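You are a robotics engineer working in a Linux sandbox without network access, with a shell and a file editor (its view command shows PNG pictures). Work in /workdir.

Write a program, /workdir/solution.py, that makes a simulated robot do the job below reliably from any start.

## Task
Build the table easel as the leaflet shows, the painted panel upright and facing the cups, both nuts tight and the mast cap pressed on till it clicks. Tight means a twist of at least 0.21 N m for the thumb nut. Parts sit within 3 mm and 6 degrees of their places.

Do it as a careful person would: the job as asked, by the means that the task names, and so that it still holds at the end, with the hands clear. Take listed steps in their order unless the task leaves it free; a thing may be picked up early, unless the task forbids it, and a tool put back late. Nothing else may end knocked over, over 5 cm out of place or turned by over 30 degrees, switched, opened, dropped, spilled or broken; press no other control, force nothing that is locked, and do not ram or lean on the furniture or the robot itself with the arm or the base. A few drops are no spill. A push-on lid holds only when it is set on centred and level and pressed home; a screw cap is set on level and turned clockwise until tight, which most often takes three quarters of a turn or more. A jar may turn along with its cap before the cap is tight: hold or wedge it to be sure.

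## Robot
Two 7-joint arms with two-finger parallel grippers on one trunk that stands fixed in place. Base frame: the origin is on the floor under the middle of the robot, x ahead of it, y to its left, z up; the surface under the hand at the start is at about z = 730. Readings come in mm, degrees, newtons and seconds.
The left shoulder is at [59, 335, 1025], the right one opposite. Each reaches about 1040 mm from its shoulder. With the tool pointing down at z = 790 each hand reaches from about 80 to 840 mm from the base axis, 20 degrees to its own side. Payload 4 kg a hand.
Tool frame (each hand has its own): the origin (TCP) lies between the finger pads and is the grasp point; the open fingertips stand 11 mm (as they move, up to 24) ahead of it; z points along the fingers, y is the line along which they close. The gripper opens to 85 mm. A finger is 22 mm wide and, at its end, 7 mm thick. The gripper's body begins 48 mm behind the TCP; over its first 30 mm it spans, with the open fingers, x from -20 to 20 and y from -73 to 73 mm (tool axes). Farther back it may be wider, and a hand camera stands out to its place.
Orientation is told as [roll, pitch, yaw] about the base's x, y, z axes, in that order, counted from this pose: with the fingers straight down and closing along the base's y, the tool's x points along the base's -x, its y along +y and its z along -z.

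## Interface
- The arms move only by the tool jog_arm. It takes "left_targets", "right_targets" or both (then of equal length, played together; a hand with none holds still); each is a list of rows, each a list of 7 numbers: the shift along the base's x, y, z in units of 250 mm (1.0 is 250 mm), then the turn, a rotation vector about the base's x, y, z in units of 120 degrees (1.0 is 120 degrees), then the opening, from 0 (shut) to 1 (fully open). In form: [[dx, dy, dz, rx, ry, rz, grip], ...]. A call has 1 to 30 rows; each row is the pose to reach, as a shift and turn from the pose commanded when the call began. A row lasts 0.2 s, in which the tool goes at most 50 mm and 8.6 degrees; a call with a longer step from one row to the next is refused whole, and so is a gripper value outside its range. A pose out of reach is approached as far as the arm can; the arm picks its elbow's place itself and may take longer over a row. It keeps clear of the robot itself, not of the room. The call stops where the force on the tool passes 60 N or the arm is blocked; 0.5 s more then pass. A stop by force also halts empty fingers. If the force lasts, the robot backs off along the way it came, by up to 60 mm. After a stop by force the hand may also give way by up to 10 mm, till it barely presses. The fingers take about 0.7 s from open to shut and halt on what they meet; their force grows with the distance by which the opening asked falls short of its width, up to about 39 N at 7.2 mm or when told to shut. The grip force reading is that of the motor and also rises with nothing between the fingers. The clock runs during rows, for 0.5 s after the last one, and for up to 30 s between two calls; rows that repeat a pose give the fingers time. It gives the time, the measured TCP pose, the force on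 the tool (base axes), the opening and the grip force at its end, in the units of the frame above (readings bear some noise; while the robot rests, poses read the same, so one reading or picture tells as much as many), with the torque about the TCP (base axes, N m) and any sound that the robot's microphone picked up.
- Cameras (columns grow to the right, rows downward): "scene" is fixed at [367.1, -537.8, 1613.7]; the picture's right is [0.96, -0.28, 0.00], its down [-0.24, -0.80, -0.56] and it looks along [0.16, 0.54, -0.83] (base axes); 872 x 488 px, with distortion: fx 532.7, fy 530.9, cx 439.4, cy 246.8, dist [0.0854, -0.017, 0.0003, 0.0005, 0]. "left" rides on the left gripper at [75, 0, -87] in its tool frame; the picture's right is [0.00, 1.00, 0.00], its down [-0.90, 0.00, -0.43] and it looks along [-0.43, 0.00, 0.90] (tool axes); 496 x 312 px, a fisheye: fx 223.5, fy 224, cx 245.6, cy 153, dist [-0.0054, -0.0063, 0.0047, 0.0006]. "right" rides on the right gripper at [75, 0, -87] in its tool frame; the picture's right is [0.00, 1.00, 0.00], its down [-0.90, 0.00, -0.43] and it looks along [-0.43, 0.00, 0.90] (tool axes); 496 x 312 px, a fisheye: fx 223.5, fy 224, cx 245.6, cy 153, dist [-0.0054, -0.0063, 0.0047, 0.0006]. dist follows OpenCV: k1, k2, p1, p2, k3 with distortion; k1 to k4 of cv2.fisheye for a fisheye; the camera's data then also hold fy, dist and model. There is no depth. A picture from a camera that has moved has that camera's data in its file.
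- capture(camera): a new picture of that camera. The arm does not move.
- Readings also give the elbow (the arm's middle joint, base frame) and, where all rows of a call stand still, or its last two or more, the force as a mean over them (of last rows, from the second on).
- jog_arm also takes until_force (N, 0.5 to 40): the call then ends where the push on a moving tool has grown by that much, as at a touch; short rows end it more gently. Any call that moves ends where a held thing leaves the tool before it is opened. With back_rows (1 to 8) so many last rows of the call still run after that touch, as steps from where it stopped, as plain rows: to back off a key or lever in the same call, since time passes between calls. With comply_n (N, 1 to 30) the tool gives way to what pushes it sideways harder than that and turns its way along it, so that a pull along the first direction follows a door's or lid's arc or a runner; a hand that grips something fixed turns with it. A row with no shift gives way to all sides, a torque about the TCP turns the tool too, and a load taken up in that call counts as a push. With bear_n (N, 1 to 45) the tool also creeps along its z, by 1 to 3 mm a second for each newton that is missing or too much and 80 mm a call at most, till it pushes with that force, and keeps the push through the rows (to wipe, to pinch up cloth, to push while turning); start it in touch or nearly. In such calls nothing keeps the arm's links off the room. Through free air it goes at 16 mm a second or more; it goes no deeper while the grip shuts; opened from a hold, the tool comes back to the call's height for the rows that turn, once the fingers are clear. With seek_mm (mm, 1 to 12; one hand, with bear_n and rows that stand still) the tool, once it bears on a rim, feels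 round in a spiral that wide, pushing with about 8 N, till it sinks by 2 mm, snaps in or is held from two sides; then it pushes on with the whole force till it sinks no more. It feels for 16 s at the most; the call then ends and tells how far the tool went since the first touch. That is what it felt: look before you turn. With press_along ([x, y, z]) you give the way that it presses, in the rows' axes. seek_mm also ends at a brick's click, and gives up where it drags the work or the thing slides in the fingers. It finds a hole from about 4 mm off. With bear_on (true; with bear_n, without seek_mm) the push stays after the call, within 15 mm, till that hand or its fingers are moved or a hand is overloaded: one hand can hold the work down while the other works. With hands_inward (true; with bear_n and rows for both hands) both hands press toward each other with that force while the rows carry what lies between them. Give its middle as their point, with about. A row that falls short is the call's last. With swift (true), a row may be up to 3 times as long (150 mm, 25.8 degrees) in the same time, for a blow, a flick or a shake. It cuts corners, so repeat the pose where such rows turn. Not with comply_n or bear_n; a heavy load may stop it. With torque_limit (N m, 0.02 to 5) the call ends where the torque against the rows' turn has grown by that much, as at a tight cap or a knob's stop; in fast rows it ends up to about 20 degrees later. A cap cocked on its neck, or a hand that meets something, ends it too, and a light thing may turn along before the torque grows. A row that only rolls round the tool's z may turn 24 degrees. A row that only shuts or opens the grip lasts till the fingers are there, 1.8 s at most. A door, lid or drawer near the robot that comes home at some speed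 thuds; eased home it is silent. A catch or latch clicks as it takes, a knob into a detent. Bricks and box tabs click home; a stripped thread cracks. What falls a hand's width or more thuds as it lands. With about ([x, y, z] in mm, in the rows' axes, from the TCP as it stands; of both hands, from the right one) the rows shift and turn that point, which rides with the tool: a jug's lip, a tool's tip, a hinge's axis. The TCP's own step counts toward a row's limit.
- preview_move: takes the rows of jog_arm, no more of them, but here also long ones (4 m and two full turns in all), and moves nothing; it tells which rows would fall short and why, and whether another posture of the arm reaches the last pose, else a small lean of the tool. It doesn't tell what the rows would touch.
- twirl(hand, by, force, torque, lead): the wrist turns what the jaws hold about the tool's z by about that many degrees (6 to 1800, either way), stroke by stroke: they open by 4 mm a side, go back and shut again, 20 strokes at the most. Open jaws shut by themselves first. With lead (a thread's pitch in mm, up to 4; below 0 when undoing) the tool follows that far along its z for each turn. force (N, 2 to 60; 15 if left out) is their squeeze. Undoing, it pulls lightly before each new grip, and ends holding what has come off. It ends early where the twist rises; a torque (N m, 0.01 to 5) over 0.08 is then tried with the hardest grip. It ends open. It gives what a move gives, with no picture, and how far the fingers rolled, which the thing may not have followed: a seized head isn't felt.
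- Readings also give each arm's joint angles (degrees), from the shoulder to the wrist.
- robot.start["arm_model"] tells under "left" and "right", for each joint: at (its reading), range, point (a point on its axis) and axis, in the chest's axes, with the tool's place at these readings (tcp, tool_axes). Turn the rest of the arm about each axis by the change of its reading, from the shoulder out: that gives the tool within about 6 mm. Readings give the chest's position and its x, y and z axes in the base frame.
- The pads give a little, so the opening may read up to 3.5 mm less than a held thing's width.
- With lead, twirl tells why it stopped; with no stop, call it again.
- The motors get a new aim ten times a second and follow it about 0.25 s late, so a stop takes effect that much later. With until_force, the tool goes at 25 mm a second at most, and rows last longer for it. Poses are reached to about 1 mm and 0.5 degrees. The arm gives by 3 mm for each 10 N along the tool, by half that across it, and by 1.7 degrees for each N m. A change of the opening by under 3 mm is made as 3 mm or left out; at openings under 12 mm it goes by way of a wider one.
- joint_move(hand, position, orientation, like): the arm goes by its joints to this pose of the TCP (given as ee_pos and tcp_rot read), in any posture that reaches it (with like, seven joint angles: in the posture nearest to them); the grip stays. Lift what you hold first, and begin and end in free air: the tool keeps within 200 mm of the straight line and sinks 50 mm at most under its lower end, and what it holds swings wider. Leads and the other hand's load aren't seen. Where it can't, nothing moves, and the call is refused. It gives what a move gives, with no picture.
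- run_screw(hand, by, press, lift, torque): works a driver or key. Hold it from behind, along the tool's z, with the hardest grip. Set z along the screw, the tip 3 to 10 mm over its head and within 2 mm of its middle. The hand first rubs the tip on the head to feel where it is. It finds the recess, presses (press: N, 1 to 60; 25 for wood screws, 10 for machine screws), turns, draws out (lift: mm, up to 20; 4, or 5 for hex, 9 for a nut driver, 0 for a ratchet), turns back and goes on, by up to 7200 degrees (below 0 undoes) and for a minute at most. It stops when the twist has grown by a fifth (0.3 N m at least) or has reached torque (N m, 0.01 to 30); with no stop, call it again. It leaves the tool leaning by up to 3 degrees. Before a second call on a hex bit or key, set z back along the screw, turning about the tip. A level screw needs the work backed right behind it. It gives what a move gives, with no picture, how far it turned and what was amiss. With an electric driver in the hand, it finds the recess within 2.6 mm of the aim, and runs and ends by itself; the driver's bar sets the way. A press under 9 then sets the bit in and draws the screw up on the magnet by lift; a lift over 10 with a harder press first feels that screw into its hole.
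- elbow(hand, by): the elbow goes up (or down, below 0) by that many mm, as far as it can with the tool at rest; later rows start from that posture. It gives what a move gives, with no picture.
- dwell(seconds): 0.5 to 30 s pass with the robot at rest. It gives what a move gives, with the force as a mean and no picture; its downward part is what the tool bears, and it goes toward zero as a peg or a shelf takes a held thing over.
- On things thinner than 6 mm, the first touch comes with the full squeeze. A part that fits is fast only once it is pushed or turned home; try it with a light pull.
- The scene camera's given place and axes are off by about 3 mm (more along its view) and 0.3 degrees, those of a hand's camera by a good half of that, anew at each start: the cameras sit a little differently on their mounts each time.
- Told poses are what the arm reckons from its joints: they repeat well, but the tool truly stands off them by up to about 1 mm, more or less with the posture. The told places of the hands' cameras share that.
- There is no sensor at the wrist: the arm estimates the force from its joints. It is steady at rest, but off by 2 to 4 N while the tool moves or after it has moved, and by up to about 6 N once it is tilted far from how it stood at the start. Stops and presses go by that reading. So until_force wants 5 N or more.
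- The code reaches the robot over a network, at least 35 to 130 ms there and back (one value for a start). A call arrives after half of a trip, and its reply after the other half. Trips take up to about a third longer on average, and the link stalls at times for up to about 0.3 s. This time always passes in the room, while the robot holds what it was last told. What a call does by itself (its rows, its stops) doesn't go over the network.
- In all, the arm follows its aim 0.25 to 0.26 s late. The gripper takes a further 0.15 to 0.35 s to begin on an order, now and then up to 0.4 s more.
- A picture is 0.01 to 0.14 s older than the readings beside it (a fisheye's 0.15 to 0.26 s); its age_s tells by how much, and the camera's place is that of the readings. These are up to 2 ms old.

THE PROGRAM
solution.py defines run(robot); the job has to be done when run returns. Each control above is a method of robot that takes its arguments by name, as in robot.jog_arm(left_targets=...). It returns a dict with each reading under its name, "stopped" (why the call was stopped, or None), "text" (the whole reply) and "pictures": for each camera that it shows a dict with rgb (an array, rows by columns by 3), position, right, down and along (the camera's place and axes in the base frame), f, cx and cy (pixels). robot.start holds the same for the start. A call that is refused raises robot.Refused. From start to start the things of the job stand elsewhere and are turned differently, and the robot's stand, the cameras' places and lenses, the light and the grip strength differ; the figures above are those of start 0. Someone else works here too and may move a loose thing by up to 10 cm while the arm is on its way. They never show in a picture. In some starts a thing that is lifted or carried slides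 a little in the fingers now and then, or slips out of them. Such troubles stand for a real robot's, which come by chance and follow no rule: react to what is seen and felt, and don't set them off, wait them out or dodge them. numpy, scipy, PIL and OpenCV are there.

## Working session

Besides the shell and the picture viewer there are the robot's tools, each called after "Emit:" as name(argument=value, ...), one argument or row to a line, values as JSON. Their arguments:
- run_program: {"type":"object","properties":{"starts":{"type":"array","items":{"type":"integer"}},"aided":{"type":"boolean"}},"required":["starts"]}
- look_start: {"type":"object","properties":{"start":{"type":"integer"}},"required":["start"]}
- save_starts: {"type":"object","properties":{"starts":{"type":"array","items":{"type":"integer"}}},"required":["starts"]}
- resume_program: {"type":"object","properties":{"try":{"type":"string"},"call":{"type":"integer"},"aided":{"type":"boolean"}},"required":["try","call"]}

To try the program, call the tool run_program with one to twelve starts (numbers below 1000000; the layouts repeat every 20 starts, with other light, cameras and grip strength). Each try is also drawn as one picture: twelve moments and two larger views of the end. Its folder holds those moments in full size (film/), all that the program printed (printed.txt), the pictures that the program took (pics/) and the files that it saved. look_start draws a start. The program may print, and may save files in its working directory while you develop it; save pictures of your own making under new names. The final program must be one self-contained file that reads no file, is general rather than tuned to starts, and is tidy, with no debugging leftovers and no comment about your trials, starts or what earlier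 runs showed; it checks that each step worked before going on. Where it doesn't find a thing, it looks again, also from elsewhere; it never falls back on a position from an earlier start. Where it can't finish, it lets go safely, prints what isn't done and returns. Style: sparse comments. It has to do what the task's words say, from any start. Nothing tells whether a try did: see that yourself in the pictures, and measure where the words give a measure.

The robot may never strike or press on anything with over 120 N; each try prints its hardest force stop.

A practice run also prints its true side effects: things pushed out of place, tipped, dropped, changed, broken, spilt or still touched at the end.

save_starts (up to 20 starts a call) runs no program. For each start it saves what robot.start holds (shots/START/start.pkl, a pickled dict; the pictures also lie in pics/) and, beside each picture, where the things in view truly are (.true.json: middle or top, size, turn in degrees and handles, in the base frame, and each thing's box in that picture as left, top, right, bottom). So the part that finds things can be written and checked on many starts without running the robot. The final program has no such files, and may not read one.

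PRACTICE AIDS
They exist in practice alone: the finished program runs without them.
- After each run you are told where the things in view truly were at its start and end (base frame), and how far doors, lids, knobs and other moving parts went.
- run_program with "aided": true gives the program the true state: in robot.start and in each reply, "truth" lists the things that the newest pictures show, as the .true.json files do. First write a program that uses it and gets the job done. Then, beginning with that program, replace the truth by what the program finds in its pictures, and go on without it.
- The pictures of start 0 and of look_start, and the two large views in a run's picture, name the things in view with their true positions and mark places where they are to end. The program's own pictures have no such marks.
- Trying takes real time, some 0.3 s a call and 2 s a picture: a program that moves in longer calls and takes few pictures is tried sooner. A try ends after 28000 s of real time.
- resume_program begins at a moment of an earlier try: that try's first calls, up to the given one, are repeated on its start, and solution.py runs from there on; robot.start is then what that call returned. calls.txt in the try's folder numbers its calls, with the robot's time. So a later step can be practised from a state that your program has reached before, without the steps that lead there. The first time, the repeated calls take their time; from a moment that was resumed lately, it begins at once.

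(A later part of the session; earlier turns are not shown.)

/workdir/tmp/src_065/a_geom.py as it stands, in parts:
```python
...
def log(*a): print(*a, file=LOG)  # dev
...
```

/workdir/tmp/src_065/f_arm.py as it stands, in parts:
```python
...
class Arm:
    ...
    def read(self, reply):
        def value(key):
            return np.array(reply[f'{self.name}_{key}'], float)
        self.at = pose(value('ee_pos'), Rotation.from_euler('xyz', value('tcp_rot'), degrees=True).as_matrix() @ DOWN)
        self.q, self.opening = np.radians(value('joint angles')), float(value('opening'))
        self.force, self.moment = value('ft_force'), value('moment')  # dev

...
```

```bash
cd /workdir; python - <<'EOF'
import glob,re,collections
c=collections.Counter(); n=0
for f in sorted(glob.glob('runs/0*/log.txt')):
    r=int(f[5:8])
    if r not in (28,30,37,40,54,58,59,60): continue
    n+=1; L=open(f).read().split('\n'); step=None; out=[]
    for i,l in enumerate(L):
        if l.startswith('=='): step=l.split("'")[1]
        if 'left the tool' in l: out.append((step, L[i-1][:40].strip(), l.strip()[:110]))
    if out: print(f[5:-8], out)
print(n)
EOF
grep -n "def panel" -A22 src/c_parts.py; grep -n "class Room" -A62 src/f_arm.py
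```

```text
028_start80 [('peg', 'shoved 13.5 False (1.039143701891239,', 'STOP stopped in row 2 (right hand): the held thing left the tool; the commanded pose is now the measured one ['), ('peg', 'shoved 14.0 False (20.212261693028076', 'STOP stopped in row 2 (right hand): the held thing left the tool; the commanded pose is now the measured one ['), ('cap', 'reseat left [ 0.89  0.   -0.45] False', 'STOP stopped in row 3 (left hand): the held thing left the tool; the commanded pose is now the measured one []')]
028_start82 [('upright', 'grip 20.0 20 [-0.3  -0.11 -0.28 -0.12', 'STOP stopped in row 4 (left hand): the held thing left the tool; the commanded pose is now the measured one []')]
028_start83 [('peg', 'shoved 14.0 False (0.9965445908478711', 'STOP stopped in row 2 (left hand): the held thing left the tool; the commanded pose is now the measured one []'), ('peg', 'shoved 15.5 False (20.560260038845495', 'STOP stopped in row 2 (left hand): the held thing left the tool; the commanded pose is now the measured one []')]
028_start84 [('peg', 'shoved 13.0 False (0.3723508768829057', 'STOP stopped in row 2 (right hand): the held thing left the tool; the commanded pose is now the measured one ['), ('peg', 'shoved 16.0 False (20.738349233403746', 'STOP stopped in row 2 (right hand): the held thing left the tool; the commanded pose is now the measured one ['), ('cap', 'reseat right [ 0.89 -0.   -0.45] Fals', 'STOP stopped in row 3 (right hand): the held thing left the tool; the commanded pose is now the measured one [')]
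028_start85 [('peg', 'shoved 13.0 False (0.5818247201173838', 'STOP stopped in row 2 (right hand): the held thing left the tool; the commanded pose is now the measured one ['), ('peg', 'shoved 15.0 False (19.689790059081933', 'STOP stopped in row 2 (right hand): the held thing left the tool; the commanded pose is now the measured one ['), ('cap', 'pressed -0.735221583837756 [-1.  -0.5', 'STOP stopped in row 2 (left hand): the held thing left the tool; the commanded pose is now the measured one []')]
028_start86 [('panel', 'grip 4.0 4 [ 0.49  0.05 -0.22 -0.1', 'STOP stopped in row 8 (right hand): the held thing left the tool; the commanded pose is now the measured one [')]
028_start87 [('ledge', 'grip 49.9 50 [-0.17  0.01  0.03  0.02', 'STOP stopped in row 3 (left hand): the held thing left the tool; the commanded pose is now the measured one []'), ('peg', '840 take #[88] peg m0.76 [ 0.5 -0.8  0.1', 'STOP stopped in row 2 (left hand): the held thing left the tool; the commanded pose is now the measured one []')]
028_start88 [('peg', 'shoved 14.5 False (1.4559924403952316', 'STOP stopped in row 2 (right hand): the held thing left the tool; the commanded pose is now the measured one ['), ('peg', 'shoved 16.5 False (20.907503960852956', 'STOP stopped in row 2 (right hand): the held thing left the tool; the commanded pose is now the measured one ['), ('cap', 'heard thud', 'STOP stopped in row 10 (left hand): the held thing left the tool; the commanded pose is now the measured one [')]
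028_start89 [('peg', 'shoved 17.0 False (21.320215732948412', 'STOP stopped in row 2 (left hand): the held thing left the tool; the commanded pose is now the measured one []')]
028_start90 [('peg', 'shoved 13.5 False (0.6972185286984406', 'STOP stopped in row 2 (left hand): the held thing left the tool; the commanded pose is now the measured one []'), ('peg', 'shoved 16.0 False (20.190974964339702', 'STOP stopped in row 2 (left hand): the held thing left the tool; the commanded pose is now the measured one []')]
030_start100 [('peg', 'shoved 14.0 False (20.02789600587117,', 'STOP stopped in row 2 (right hand): the held thing left the tool; the commanded pose is now the measured one [')]
030_start101 [('peg', 'shoved 16.0 False (20.21657126647932,', 'STOP stopped in row 2 (right hand): the held thing left the tool; the commanded pose is now the measured one [')]
030_start102 [('peg', 'shoved 12.5 False (0.7018506679130997', 'STOP stopped in row 2 (left hand): the held thing left the tool; the commanded pose is now the measured one []'), ('peg', 'shoved 17.0 False (21.09801521136932,', 'STOP stopped in row 2 (left hand): the held thing left the tool; the commanded pose is now the measured one []'), ('cap', 'reseat left [ 0.89  0.   -0.45] False', 'STOP stopped in row 3 (left hand): the held thing left the tool; the commanded pose is now the measured one []')]
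030_start94 [('rail', 'grip 26.0 26 [ 0.1  -0.11 -0.37 -0.04', 'STOP stopped in row 3 (left hand): the held thing left the tool; the commanded pose is now the measured one []'), ('peg', 'shoved 16.0 False (20.75487167531239,', 'STOP stopped in row 2 (right hand): the held thing left the tool; the commanded pose is now the measured one [')]
030_start99 [('peg', 'shoved 16.0 False (20.763180164081444', 'STOP stopped in row 2 (left hand): the held thing left the tool; the commanded pose is now the measured one []')]
037_start105 [('peg', 'shoved 14.0 False (0.9115908394984648', 'STOP stopped in row 2 (right hand): the held thing left the tool; the commanded pose is now the measured one ['), ('peg', 'shoved 16.0 False (20.100302751456397', 'STOP stopped in row 2 (right hand): the held thing left the tool; the commanded pose is now the measured one [')]
037_start106 [('peg', 'shoved 16.5 False (20.7184792445046,', 'STOP stopped in row 2 (right hand): the held thing left the tool; the commanded pose is now the measured one [')]
037_start107 [('peg', '790 probe #[89] peg m0.58 rail m0.73 Fal', 'STOP stopped in row 4 (left hand): the held thing left the tool; the commanded pose is now the measured one []')]
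037_start108 [('peg', 'shoved 13.5 False (1.1666981632531936', 'STOP stopped in row 2 (right hand): the held thing left the tool; the commanded pose is now the measured one ['), ('peg', 'shoved 16.5 False (20.295047192325764', 'STOP stopped in row 2 (right hand): the held thing left the tool; the commanded pose is now the measured one ['), ('cup', 'open 1.80', 'STOP stopped in row 5 (left hand): the held thing left the tool; the commanded pose is now the measured one []'), ('cup', 'open 1.76', 'STOP stopped in row 3 (right hand): the held thing left the tool; the commanded pose is now the measured one [')]
037_start109 [('ledge', 'grip 50.0 50 [ 0.23 -0.14  0.4  -0.18', 'STOP stopped in row 3 (left hand): the held thing left the tool; the commanded pose is now the measured one []'), ('nut', 'heard thud', 'STOP stopped in row 15 (left hand): the held thing left the tool; the commanded pose is now the measured one ['), ('peg', 'shoved 16.0 False (21.649107676829896', 'STOP stopped in row 2 (left hand): the held thing left the tool; the commanded pose is now the measured one []'), ('panel', 'grip 3.8 4 [-0.22 -0.21  0.5  -0.07', 'STOP stopped in row 7 (right hand): the held thing left the tool; the commanded pose is now the measured one [')]
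037_start110 [('ledge', 'grip 50.0 50 [-0.16 -0.25  0.35  0.', 'STOP stopped in row 5 (right hand): the held thing left the tool; the commanded pose is now the measured one ['), ('peg', 'shoved 16.5 False (21.047403275030522', 'STOP stopped in row 2 (left hand): the held thing left the tool; the commanded pose is now the measured one []'), ('cap', 'heard thud', 'STOP stopped in row 13 (left hand): the held thing left the tool; the commanded pose is now the measured one [')]
037_start111 [('peg', 'shoved 13.0 False (1.3404797711192178', 'STOP stopped in row 2 (right hand): the held thing left the tool; the commanded pose is now the measured one ['), ('peg', 'shoved 13.0 False (0.3732623653945743', 'STOP stopped in row 2 (right hand): the held thing left the tool; the commanded pose is now the measured one ['), ('peg', 'shoved 16.5 False (20.268330348027327', 'STOP stopped in row 2 (right hand): the held thing left the tool; the commanded pose is now the measured one [')]
037_start112 [('peg', 'shoved 15.5 False (20.241596202895813', 'STOP stopped in row 2 (right hand): the held thing left the tool; the commanded pose is now the measured one ['), ('cap', 'reseat right [ 0.83 -0.01 -0.56] Fals', 'STOP stopped in row 3 (right hand): the held thing left the tool; the commanded pose is now the measured one [')]
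037_start114 [('peg', 'shoved 16.0 False (20.802965500072876', 'STOP stopped in row 2 (right hand): the held thing left the tool; the commanded pose is now the measured one [')]
037_start115 [('nut', 'heard thud', 'STOP stopped in row 12 (right hand): the held thing left the tool; the commanded pose is now the measured one ')]
040_start116 [('cap', 'pressed -0.37028447423472244 [-1.5  2', 'STOP stopped in row 2 (left hand): the held thing left the tool; the commanded pose is now the measured one []')]
040_start118 [('peg', 'shoved 15.0 False (1.7370468831089072', 'STOP stopped in row 2 (left hand): the held thing left the tool; the commanded pose is now the measured one []')]
040_start119 [('peg', 'shoved 13.0 False (0.7071754052376625', 'STOP stopped in row 2 (left hand): the held thing left the tool; the commanded pose is now the measured one []'), ('mast', 'heard thud', 'STOP stopped in row 5 (left hand): the held thing left the tool; the commanded pose is now the measured one []'), ('peg', 'shoved 15.5 False (20.223284813272777', 'STOP stopped in row 2 (left hand): the held thing left the tool; the commanded pose is now the measured one []')]
040_start121 [('peg', 'shoved 13.0 False (0.2804738992431934', 'STOP stopped in row 2 (right hand): the held thing left the tool; the commanded pose is now the measured one ['), ('peg', 'shoved 16.5 False (20.650519692072823', 'STOP stopped in row 2 (right hand): the held thing left the tool; the commanded pose is now the measured one [')]
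040_start122 [('peg', 'shoved 13.5 False (0.8517311070180514', 'STOP stopped in row 2 (left hand): the held thing left the tool; the commanded pose is now the measured one []'), ('peg', 'shoved 16.5 False (20.67960551736018,', 'STOP stopped in row 2 (left hand): the held thing left the tool; the commanded pose is now the measured one []')]
040_start123 [('upright', 'heard thud', 'STOP stopped in row 6 (left hand): the held thing left the tool; the commanded pose is now the measured one []'), ('peg', 'shoved 13.0 False (0.4870829417821979', 'STOP stopped in row 2 (left hand): the held thing left the tool; the commanded pose is now the measured one []'), ('peg', 'shoved 16.0 False (20.58546811840895,', 'STOP stopped in row 2 (left hand): the held thing left the tool; the commanded pose is now the measured one []')]
040_start124 [('peg', 'shoved 13.0 False (0.8916277191460492', 'STOP stopped in row 2 (left hand): the held thing left the tool; the commanded pose is now the measured one []'), ('washer', 'heard thud', 'STOP stopped in row 17 (right hand): the held thing left the tool; the commanded pose is now the measured one '), ('peg', 'shoved 16.0 False (20.475922055053935', 'STOP stopped in row 2 (right hand): the held thing left the tool; the commanded pose is now the measured one [')]
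040_start126 [('peg', 'shoved 13.5 False (1.1819567418545325', 'STOP stopped in row 2 (right hand): the held thing left the tool; the commanded pose is now the measured one ['), ('peg', 'shoved 13.5 False (0.9392854827072963', 'STOP stopped in row 2 (right hand): the held thing left the tool; the commanded pose is now the measured one [')]
054_start129 [('peg', 'miss [-1.28  0.85  1.7  -0.24 -0.4', 'STOP stopped in row 3 (left hand): the held thing left the tool; the commanded pose is now the measured one []')]
054_start130 [('peg', 'shoved 17.0 False (21.811666166763665', 'STOP stopped in row 2 (left hand): the held thing left the tool; the commanded pose is now the measured one []'), ('cap', 'pressed -0.8502295014334322 [-0.8  1.', 'STOP stopped in row 2 (left hand): the held thing left the tool; the commanded pose is now the measured one []')]
054_start131 [('peg', 'shoved 12.5 False (0.8970850933926011', 'STOP stopped in row 2 (right hand): the held thing left the tool; the commanded pose is now the measured one ['), ('peg', 'shoved 16.5 False (21.46212023342588,', 'STOP stopped in row 2 (right hand): the held thing left the tool; the commanded pose is now the measured one [')]
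054_start132 [('cap', 'reseat left [ 0.89 -0.01 -0.45] False', 'STOP stopped in row 3 (left hand): the held thing left the tool; the commanded pose is now the measured one []')]
054_start134 [('peg', 'shoved 14.0 False (20.896423025721084', 'STOP stopped in row 2 (right hand): the held thing left the tool; the commanded pose is now the measured one ['), ('cap', 'reseat left [ 0.89  0.01 -0.45] False', 'STOP stopped in row 3 (left hand): the held thing left the tool; the commanded pose is now the measured one []')]
054_start135 [('peg', 'shoved 12.5 False (0.8713819414074268', 'STOP stopped in row 2 (right hand): the held thing left the tool; the commanded pose is now the measured one ['), ('rail', 'heard thud', 'STOP stopped in row 4 (left hand): the held thing left the tool; the commanded pose is now the measured one []'), ('rail', 'heard thud', 'STOP stopped in row 10 (left hand): the held thing left the tool; the commanded pose is now the measured one [')]
054_start136 [('peg', 'shoved 16.5 False (21.128503428696757', 'STOP stopped in row 2 (left hand): the held thing left the tool; the commanded pose is now the measured one []')]
054_start137 [('rail', 'grip 26.0 26 [ 0.19 -0.99 -0.45  0.04', 'STOP stopped in row 3 (left hand): the held thing left the tool; the commanded pose is now the measured one []'), ('cap', 'grip 21.6 21 [ 0.04 -0.26  0.22  0.06', 'STOP stopped in row 3 (left hand): the held thing left the tool; the commanded pose is now the measured one []')]
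054_start138 [('peg', 'shoved 15.0 False (19.44993566035051,', 'STOP stopped in row 2 (left hand): the held thing left the tool; the commanded pose is now the measured one []'), ('cap', 'reseat left [ 0.83 -0.01 -0.56] False', 'STOP stopped in row 3 (left hand): the held thing left the tool; the commanded pose is now the measured one []')]
054_start139 [('peg', 'shoved 17.0 False (21.184820342370863', 'STOP stopped in row 2 (left hand): the held thing left the tool; the commanded pose is now the measured one []')]
058_start152 [('upright', 'grip 20.0 20 [ 0.42 -0.14  0.16  0.15', 'STOP stopped in row 6 (left hand): the held thing left the tool; the commanded pose is now the measured one []'), ('peg', 'shoved 17.0 False (21.53176512828561,', 'STOP stopped in row 2 (right hand): the held thing left the tool; the commanded pose is now the measured one ['), ('cap', 'heard thud', 'STOP stopped in row 13 (left hand): the held thing left the tool; the commanded pose is now the measured one ['), ('cap', 'heard thud', 'STOP stopped in row 17 (left hand): the held thing left the tool; the commanded pose is now the measured one [')]
058_start154 [('peg', 'shoved 13.5 False (20.805724407833388', 'STOP stopped in row 2 (right hand): the held thing left the tool; the commanded pose is now the measured one [')]
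058_start155 [('peg', 'shoved 13.5 False (1.3403456608565927', 'STOP stopped in row 2 (right hand): the held thing left the tool; the commanded pose is now the measured one ['), ('peg', 'shoved 16.5 False (20.73026342180736,', 'STOP stopped in row 2 (right hand): the held thing left the tool; the commanded pose is now the measured one [')]
058_start156 [('peg', 'shoved 13.0 False (1.1013656309238844', 'STOP stopped in row 2 (left hand): the held thing left the tool; the commanded pose is now the measured one []'), ('peg', 'grip 15.5 15.2 [ 0.69  0.15  0.79  0.', 'STOP stopped in row 3 (left hand): the held thing left the tool; the commanded pose is now the measured one []')]
058_start157 [('peg', 'shoved 13.5 False (1.1078405430126048', 'STOP stopped in row 2 (left hand): the held thing left the tool; the commanded pose is now the measured one []')]
058_start158 [('peg', 'shoved 12.5 False (0.8813412983978612', 'STOP stopped in row 2 (left hand): the held thing left the tool; the commanded pose is now the measured one []'), ('peg', 'shoved 15.0 False (19.54962132943061,', 'STOP stopped in row 2 (left hand): the held thing left the tool; the commanded pose is now the measured one []')]
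058_start159 [('peg', 'shoved 17.0 False (20.844116687758945', 'STOP stopped in row 2 (left hand): the held thing left the tool; the commanded pose is now the measured one []')]
058_start160 [('peg', 'shoved 13.0 False (4.524009191360525,', 'STOP stopped in row 2 (right hand): the held thing left the tool; the commanded pose is now the measured one ['), ('peg', 'shoved 14.5 False (20.33826967963884,', 'STOP stopped in row 2 (right hand): the held thing left the tool; the commanded pose is now the measured one ['), ('cap', 'reseat left [ 0.89  0.   -0.45] False', 'STOP stopped in row 3 (left hand): the held thing left the tool; the commanded pose is now the measured one []')]
058_start162 [('peg', 'shoved 16.0 False (20.206240426450936', 'STOP stopped in row 2 (left hand): the held thing left the tool; the commanded pose is now the measured one []'), ('cap', 'reseat left [ 0.83  0.   -0.56] False', 'STOP stopped in row 3 (left hand): the held thing left the tool; the commanded pose is now the measured one []')]
058_start163 [('peg', 'shoved 16.5 False (20.357588429394948', 'STOP stopped in row 2 (left hand): the held thing left the tool; the commanded pose is now the measured one []')]
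059_start164 [('ledge', 'grip 49.9 50 [-0.11 -0.08 -0.19  0.02', 'STOP stopped in row 4 (left hand): the held thing left the tool; the commanded pose is now the measured one []'), ('peg', 'shoved 16.5 False (21.127120571255325', 'STOP stopped in row 2 (right hand): the held thing left the tool; the commanded pose is now the measured one [')]
059_start166 [('peg', 'shoved 16.5 False (20.50020468754943,', 'STOP stopped in row 2 (right hand): the held thing left the tool; the commanded pose is now the measured one ['), ('panel', 'grip 4.1 4 [-0.61  0.88 -0.31 -0.26 -', 'STOP stopped in row 7 (right hand): the held thing left the tool; the commanded pose is now the measured one [')]
059_start167 [('peg', 'shoved 16.0 False (20.757010868427663', 'STOP stopped in row 2 (left hand): the held thing left the tool; the commanded pose is now the measured one []')]
059_start168 [('peg', 'shoved 13.5 False (1.082682942149265,', 'STOP stopped in row 2 (right hand): the held thing left the tool; the commanded pose is now the measured one ['), ('peg', 'shoved 16.5 False (20.605200741074487', 'STOP stopped in row 2 (right hand): the held thing left the tool; the commanded pose is now the measured one ['), ('cup', 'open 1.80', 'STOP stopped in row 3 (right hand): the held thing left the tool; the commanded pose is now the measured one [')]
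059_start169 [('peg', 'shoved 13.5 False (0.9201246071634372', 'STOP stopped in row 2 (left hand): the held thing left the tool; the commanded pose is now the measured one []'), ('peg', 'shoved 16.5 False (20.756604396911282', 'STOP stopped in row 2 (left hand): the held thing left the tool; the commanded pose is now the measured one []')]
059_start170 [('upright', 'grip 20.0 20 [ 0.01  0.14 -0.3   0.08', 'STOP stopped in row 4 (left hand): the held thing left the tool; the commanded pose is now the measured one []')]
059_start171 [('washer', 'heard thud', 'STOP stopped in row 8 (right hand): the held thing left the tool; the commanded pose is now the measured one ['), ('panel', 'heard thud', 'STOP stopped in row 15 (right hand): the held thing left the tool; the commanded pose is now the measured one ')]
059_start173 [('upright', 'grip 20.0 20 [ 0.59 -0.43  0.73  0.07', 'STOP stopped in row 1 (left hand): the held thing left the tool; the commanded pose is now the measured one []'), ('peg', 'shoved 13.0 False (0.4522704405038901', 'STOP stopped in row 2 (right hand): the held thing left the tool; the commanded pose is now the measured one [')]
059_start174 [('peg', 'shoved 12.5 False (20.059413871315623', 'STOP stopped in row 2 (right hand): the held thing left the tool; the commanded pose is now the measured one [')]
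059_start175 [('peg', 'shoved 15.0 False (20.09206525711863,', 'STOP stopped in row 2 (right hand): the held thing left the tool; the commanded pose is now the measured one [')]
060_start176 [('peg', 'shoved 17.0 False (20.046625078926677', 'STOP stopped in row 2 (right hand): the held thing left the tool; the commanded pose is now the measured one ['), ('cap', 'reseat left [ 0.89 -0.   -0.46] False', 'STOP stopped in row 3 (left hand): the held thing left the tool; the commanded pose is now the measured one []')]
060_start177 [('upright', 'grip 20.0 20 [-0.1  -0.08 -0.1   0.08', 'STOP stopped in row 3 (left hand): the held thing left the tool; the commanded pose is now the measured one []'), ('panel', 'heard thud', 'STOP stopped in row 14 (right hand): the held thing left the tool; the commanded pose is now the measured one ')]
060_start178 [('peg', 'shoved 13.0 False (0.7049429161729844', 'STOP stopped in row 2 (right hand): the held thing left the tool; the commanded pose is now the measured one ['), ('nut', 'heard thud', 'STOP stopped in row 10 (right hand): the held thing left the tool; the commanded pose is now the measured one ')]
060_start179 [('peg', 'shoved 13.5 False (1.15153277563206,', 'STOP stopped in row 2 (left hand): the held thing left the tool; the commanded pose is now the measured one []'), ('peg', 'shoved 15.5 False (20.05190358637197,', 'STOP stopped in row 2 (left hand): the held thing left the tool; the commanded pose is now the measured one []')]
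060_start180 [('upright', 'grip 20.2 20 [ 0.13 -0.26 -0.28 -0.1', 'STOP stopped in row 3 (left hand): the held thing left the tool; the commanded pose is now the measured one []'), ('peg', 'shoved 13.5 False (0.8255843155425018', 'STOP stopped in row 2 (right hand): the held thing left the tool; the commanded pose is now the measured one ['), ('peg', 'shoved 13.0 False (20.386259533604473', 'STOP stopped in row 2 (right hand): the held thing left the tool; the commanded pose is now the measured one ['), ('cap', 'reseat right [ 0.89 -0.   -0.45] Fals', 'STOP stopped in row 3 (right hand): the held thing left the tool; the commanded pose is now the measured one ['), ('cap', 'reseat left [ 0.89  0.   -0.45] False', 'STOP stopped in row 3 (left hand): the held thing left the tool; the commanded pose is now the measured one []')]
060_start181 [('nut', 'heard thud', 'STOP stopped in row 6 (right hand): the held thing left the tool; the commanded pose is now the measured one ['), ('peg', 'shoved 15.5 False (20.355647446886202', 'STOP stopped in row 2 (right hand): the held thing left the tool; the commanded pose is now the measured one [')]
060_start182 [('peg', 'shoved 13.5 False (0.7583765607988576', 'STOP stopped in row 2 (left hand): the held thing left the tool; the commanded pose is now the measured one []')]
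060_start183 [('peg', 'shoved 13.5 False (0.977779520403769,', 'STOP stopped in row 2 (left hand): the held thing left the tool; the commanded pose is now the measured one []'), ('rail', 'grip 25.9 26 [ 0.07 -0.18  0.47  0.06', 'STOP stopped in row 3 (left hand): the held thing left the tool; the commanded pose is now the measured one []'), ('mast', 'grip 22.0 22 [ 0.18  0.3   0.54  0.17', 'STOP stopped in row 3 (left hand): the held thing left the tool; the commanded pose is now the measured one []'), ('peg', 'shoved 16.5 False (20.463190659758162', 'STOP stopped in row 2 (left hand): the held thing left the tool; the commanded pose is now the measured one []')]
060_start184 [('peg', 'shoved 16.5 False (20.470116939571604', 'STOP stopped in row 2 (right hand): the held thing left the tool; the commanded pose is now the measured one [')]
060_start185 [('peg', 'shoved 17.0 False (20.63166887559997,', 'STOP stopped in row 2 (right hand): the held thing left the tool; the commanded pose is now the measured one [')]
060_start187 [('washer', 'grip 21.2 22 [-0.49 -0.23  0.31  0.03', 'STOP stopped in row 3 (left hand): the held thing left the tool; the commanded pose is now the measured one []')]
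96
41:class Room:
42-    """What must not be touched."""
43-
44-    def __init__(self, things, extra=()):
45-        self.groups = [t.shape.bulk.moved(t.T) for t in things] + list(extra)
46-        self.bounds = []
47-        for g in self.groups:
48-            size = np.einsum('mij,mj->mi', np.abs(g.T[:, :3, :3]), g.half)
49-            self.bounds.append([(g.T[:, :3, 3] - size).min(0), (g.T[:, :3, 3] + size).max(0)])
50-        self.bounds = np.reshape(self.bounds, (-1, 2, 3))
51-
52-    def touches(self, points, radii):
53-        low, high = points - radii[:, None], points + radii[:, None]
54-        if low[:, 2].min() < TABLE:
55-            return True
56-        for i in np.flatnonzero((self.bounds[:, 0] < high.max(0)).all(1) & (self.bounds[:, 1] > low.min(0)).all(1)):
57-            near = ((high > self.bounds[i, 0]) & (low < self.bounds[i, 1])).all(1)
58-            if near.any() and (self.groups[i].distance(points[near]) < radii[near, None]).any():
59-                return True
60-        return False
61-
62-    def admits(self, balls, poses, margins=0.):
63-        poses, margins = np.array(poses), np.broadcast_to(margins, len(poses))
64-        for k in range(0, len(poses), 6):
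65-            T = poses[k:k + 6]
66-            points = balls[:, :3] @ T[:, :3, :3].transpose(0, 2, 1) + T[:, None, :3, 3]
67-            if self.touches(points.reshape(-1, 3), (balls[:, 3] + margins[k:k + 6, None]).ravel()):
68-                return False
69-        return True
70-
71-    def space(self, balls, poses):
72-        """How far the balls stay from everything at each pose."""
73-        solids = Solids.join([*self.groups, Solids.of([box(1500, 1500, (0, TABLE))])])
74-        return np.array([(solids.distance(place(T, balls[:, :3])) - balls[:, 3:]).min() for T in poses])
75-
76-
77-def backed(T, distance=STANDOFF):
78-    return shifted(T, -T[:3, 2] * distance)
79-
80-
81-def glide(A, B, spin=0):
82-    """Poses after A up to B. The tool swings the short way and rolls `spin` whole turns more than it has to."""
83-    lean = rotvec(swing(A[:3, 2], B[:3, 2]))
84-    x = B[:3, 0] @ rot(lean) @ A[:3, :3]
85-    roll = np.degrees(np.arctan2(x[1], x[0])) + 360 * spin
86-    d = B[:3, 3] - A[:3, 3]
87-    n = int(max(1, np.ceil(norm(d) / 45), np.ceil(np.hypot(norm(lean), roll) / 8.2)))
88-    return [pose(A[:3, 3] + d * k, rot(lean * k) @ A[:3, :3] @ rot(Z * roll * k)) for k in np.arange(1, n + 1) / n]
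89-
90-
91-class Arm:
92-    def __init__(self, start, name):
93-        self.name, self.side = name, 1 if name == 'left' else -1
94-        model, chest = start['arm_model'][name], pose(start['chest position'], np.transpose(start['chest axes']))
95-        self.zero, (self.low, self.high) = np.radians(model['at']), np.radians(np.transpose(model['range']))
96-        self.points, self.axes = place(chest, model['point']), unit(np.array(model['axis']) @ chest[:3, :3].T)
97-        self.tool = squared(chest @ pose(model['tcp'], np.transpose(model['tool_axes'])))
98-        self.shoulder = place(chest, [59, 335 * self.side, 0])
99-        self.mount = Mount()
100-        self.thing = self.plan = self.hold = self.seat = self.source = self.glimpse = None
101-        self.read(start)
102-        self.lenses = [inv(self.at) @ camera_pose(start['pictures'][name])]
103-        self.aim, self.grip, self.trail = self.at, 85., [self.at]
```

```bash
cd /workdir && for r in 059_start171 060_start177; do grep -A14 "== ('panel'" runs/$r/log.txt | cut -c1-200; done; python - <<'EOF'
import glob,os,cv2,numpy as np
ims=[]
for r in ('059_start171','060_start177'):
    names=sorted(glob.glob('runs/%s/pics/*.png'%r),key=lambda s:int(os.path.basename(s).split('_')[0]))
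    for n in names[-12:-6]:
        im=cv2.imread(n); cv2.putText(im,r+os.path.basename(n),(4,18),0,.6,(0,0,255),2); ims.append(im)
cv2.imwrite('tmp/b.png',np.vstack([np.hstack(ims[i:i+3]) for i in range(0,len(ims),3)]))
EOF
cat src/c_parts.py
```

```text
== ('panel', 0) t=969.8 cpu=107 mem=188
plan ('panel', 0) right w4 [  0. -36. 138.] c14.7 (z[ 0.1 -0.  -1. ] x[-0. -1.  0.] s548) (z[ 0.  0. -1.] x[-0. -1. -0.] s621) [18 18]
   travel right 33 9.0s [ 20.  34.  34.  82. -20.  67. -74.] [ 20.  34.  35.  82. -21.  67. -73.] every row is in reach
   moved panel 50 144 280 1 [-2.1  0.9 -0.1 -0.  -1.5  0.1]
979 take #[110] panel m0.82 [-2.1  0.9 -0.1 -0.  -1.5  0.1]
   grip 3.9 4 [-0.43  0.3   0.29  0.05 -0.07  0.06] [-0.53  0.2   0.09]
   travel right 19 4.6s [  53.   33.   34.   71.  -18.   80. -112.] [  54.   33.   34.   72.  -18.   80. -112.] every row is in reach
   travel left 38 9.3s [ -17.   16.   -5.  122.  -67.   60. -122.] [ -18.   16.   -5.  122.  -67.   60. -122.] every row is in reach
1001 watch #[112] panel m0.71 ledge m0.72 [ 0.2 -0.7  0.3 -0.3  0.  -0.2]
   heard thud
   STOP stopped in row 15 (right hand): the held thing left the tool; the commanded pose is now the measured one []
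   travel left 38 10.8s [-43.  20. -28.  75.   9.  88. 136.] [-43.  19. -28.  75.   9.  87. 136.] every row is in reach
   slip? 0.13 0.17 [  0.2 -17.2 -11.1 -17.1   0.    0.2]
1012 sight #[113] panel m0.24 ledge m0.71 hold [-0.  -0.8  0.   0.3  0.  -0.2] site [ 1.  -0.7  0.   0.   0.  -0.5]
   slip? 0.41 0.39 [-0.7 -2.8 -4.  -7.6  0.7 -0.2]
== ('panel', 0) t=842.1 cpu=93 mem=178
plan ('panel', 0) right w4 [  0. -36. 138.] c14.6 (z[ 0.1  0.5 -0.9] x[ 0.  -0.9 -0.5] s636) (z[-0.   0.5 -0.9] x[ 0.  -0.9 -0.5] s662) [18 18]
   travel left 10 4.6s [-49.  21. -37.  75.  13.  88. 133.] [-48.  21. -36.  75.  12.  88. 133.] every row is in reach
   travel right 26 7.4s [-13.  50. -11.  57. -22.  75. -77.] [-12.  50. -10.  56. -23.  75. -77.] every row is in reach
   moved panel 52 212 458 3 [-2.5 -0.  -0.1  0.3 -1.3  0.1]
854 take #[98] panel m0.82 [-2.5 -0.  -0.1  0.3 -1.3  0.1]
   grip 4.0 4 [ 0.34 -0.3   0.36  0.02  0.08 -0.07] [ 0.34 -0.3   0.16]
   heard thud
   STOP stopped in row 14 (right hand): the held thing left the tool; the commanded pose is now the measured one []
   travel right 7 2.6s [  33.   36.    3.   87.   -5.   37. -118.] [  34.   36.    4.   87.   -6.   37. -116.] every row is in reach
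   travel right 42 10.5s [ 45.  62. -35.  59.  69.  86. 154.] [ 45.  62. -34.  59.  69.  86. 155.] every row is in reach
panel
   travel right 45 12.6s [ -1.  61. -17.  52. -25.  77. -61.] [ -0.  61. -16.  52. -26.  77. -61.] every row is in reach
panel
   travel right 23 8.2s [-57.  25. -53.  75.  20.  90. 127.] [-58.  26. -55.  75.  21.  90. 126.] every row is in reach


# ---------------------------------------------------------------- the kit

POST = 90.
SIDES = (-1, 1)

WHEEL = circle(48)[:, [2, 0, 1]]

SHAPES = {
    'base': Shape('wood', [box((-110, 40), 120, (-26, 0))],
                  [box(7.3, (s * POST - 7.3, s * POST + 7.3), (-21, 0)) for s in SIDES]
                  + [rod(20, -8, 0, (-80, s * 36, 0)) for s in SIDES]),
    'upright': Shape('wood', [box(7, 7, (-20, 0)), box(10, 10, (0, 146)), rod(3.5, 146, 184)],
                     [rod(4.1, -10, 10, (0, 0, 32), X)]),
    'peg': Shape('brown', [rod(7.6, -13.4, -.5), rod(3.8, -.5, 26.2)], dome=(26.2, 3.8), step=2., rough=.5),
    'ledge': Shape('wood', [box((-32, 18), 114, (0, 20)), box((-32, -24), 64, (20, 30))],
                   [box((-24, -19), 64, (10, 20))]
                   + [box(10.5, (s * POST - 10.5, s * POST + 10.5), (0, 20)) for s in SIDES]
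                   + [box((-32, -10.5), (s * POST - 8.6, s * POST + 8.6), (0, 4)) for s in SIDES]),
    'rail': Shape('wood', [box(13, 110, (0, 22))],
                  [box(4.5, 8, (0, 22)), rod(4.1, -13, -4.5, (0, 0, 13), X), rod(4.1, 4.5, 13, (0, 0, 13), X)]
                  + [rod(4.5, 0, 22, (0, s * POST, 0)) for s in SIDES]),
    'washer': Shape('slate', [rod(11, 0, 4)], [rod(4.5, 0, 4)], step=2., rough=.25),
    'nut': Shape('brass', [rod(7, 0, 4), rod(13.55, 4, 14)], [rod(3.9, 0, 14)], step=2., rough=.3),
    'mast': Shape('wood', [box(4.2, 7.7, (-21, 0)), box(7, 11, (0, 56)), rod(4, 56, 65)],
                  [rod(4.1, -4.2, 4.2, (0, 0, -9), X)], step=2.),
    'panel': Shape('white', [box(2, 60, (0, 150))], prints=[(n * r + [-2, 0, 75], -X, n) for r in (32, 50) for n in WHEEL]),
    'clamp': Shape('wood', [box((-38, 14), 20, (0, 12)), box((-38, -30), 20, (-11, 0))], [box(7.5, 11.5, (0, 12))], step=2.),
    'cap': Shape('brown', [rod(10.4, 0, 11.3)], [rod(4.2, 0, 8)], dome=(11.3, 10.6), step=2., rough=.4),
    'cup': Shape('white', [rod(19, 0, 34)], [rod(16, 3, 34)], rough=.25),
    'block': Shape('wood', [box(15, 13, (0, 10.5))], step=2.),
    'mat': Shape('grey', [box(165, 430, (-12, 0))], step=2.),
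    'leaflet': Shape('white', [box(1, 222, (0, 295))]),
    'bar': Shape('wood', [box(18, 4, (0, 8))]),
    'cradle': Shape('wood', [box(4, 7.5, (0, 11))]),
    'feet': Shape('wood', [box((x - 4, x + 4), (y - 6, y + 6), (0, 24)) for x in (-7, 7) for y in (-50, 50)]),
}


def rolled(first, axis, angles):
    return [rot(axis * a) @ first for a in angles]


LEVEL, LYING = np.eye(3), rot(Y * 90)
# How each kind may lie (apart from its heading): as a rule, and after a fall. Then the headings that look alike.
RESTS = {
    'mat': ([LEVEL], [], 180),
    'base': ([LEVEL], [], 360),
    'leaflet': ([rot(Y * 30)], [], 360),
    'panel': ([rot(Y * -4)], [LYING], 360),
    'upright': ([LYING], [rot(X * 90) @ LYING], 360),
    'mast': ([LYING], [rot(X * 90) @ LYING], 360),
    'peg': ([LYING], [LEVEL], 360),
    'ledge': (rolled(LEVEL, Y, (0, 15, -15)), rolled(LEVEL, Y, (90, 180, 270)), 360),
    'rail': (rolled(LEVEL, Y, (0, 35, 90, -35)), [], 180),
    'clamp': (rolled(LEVEL, Y, (0, 15)), rolled(LEVEL, X, (90, 180, 270)) + rolled(LEVEL, Y, (90, 270)), 360),
    'block': ([LEVEL], [], 180),
    'washer': ([LEVEL], [], 360),
    'nut': (rolled(LEVEL, Y, (0, 45, 90)), rolled(LEVEL, Y, (160, 180)), 360),
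    'cap': (rolled(LEVEL, Y, (0, 35, 100)), rolled(LEVEL, Y, (180,)), 360),
    'cup': (rolled(LEVEL, Y, (0, 25, 80)), rolled(LEVEL, Y, (180,)), 360),
}


def usual_rest(kind):
    return rot(Y * 11.5) if kind == 'clamp' else RESTS[kind][0][0]


ROUND = ('peg', 'washer', 'nut', 'cap', 'cup')
KIT = {'panel': 1, 'ledge': 1, 'upright': 2, 'rail': 1, 'mast': 1, 'clamp': 1, 'peg': 3, 'cap': 1, 'nut': 2, 'washer': 2, 'cup': 2}
```

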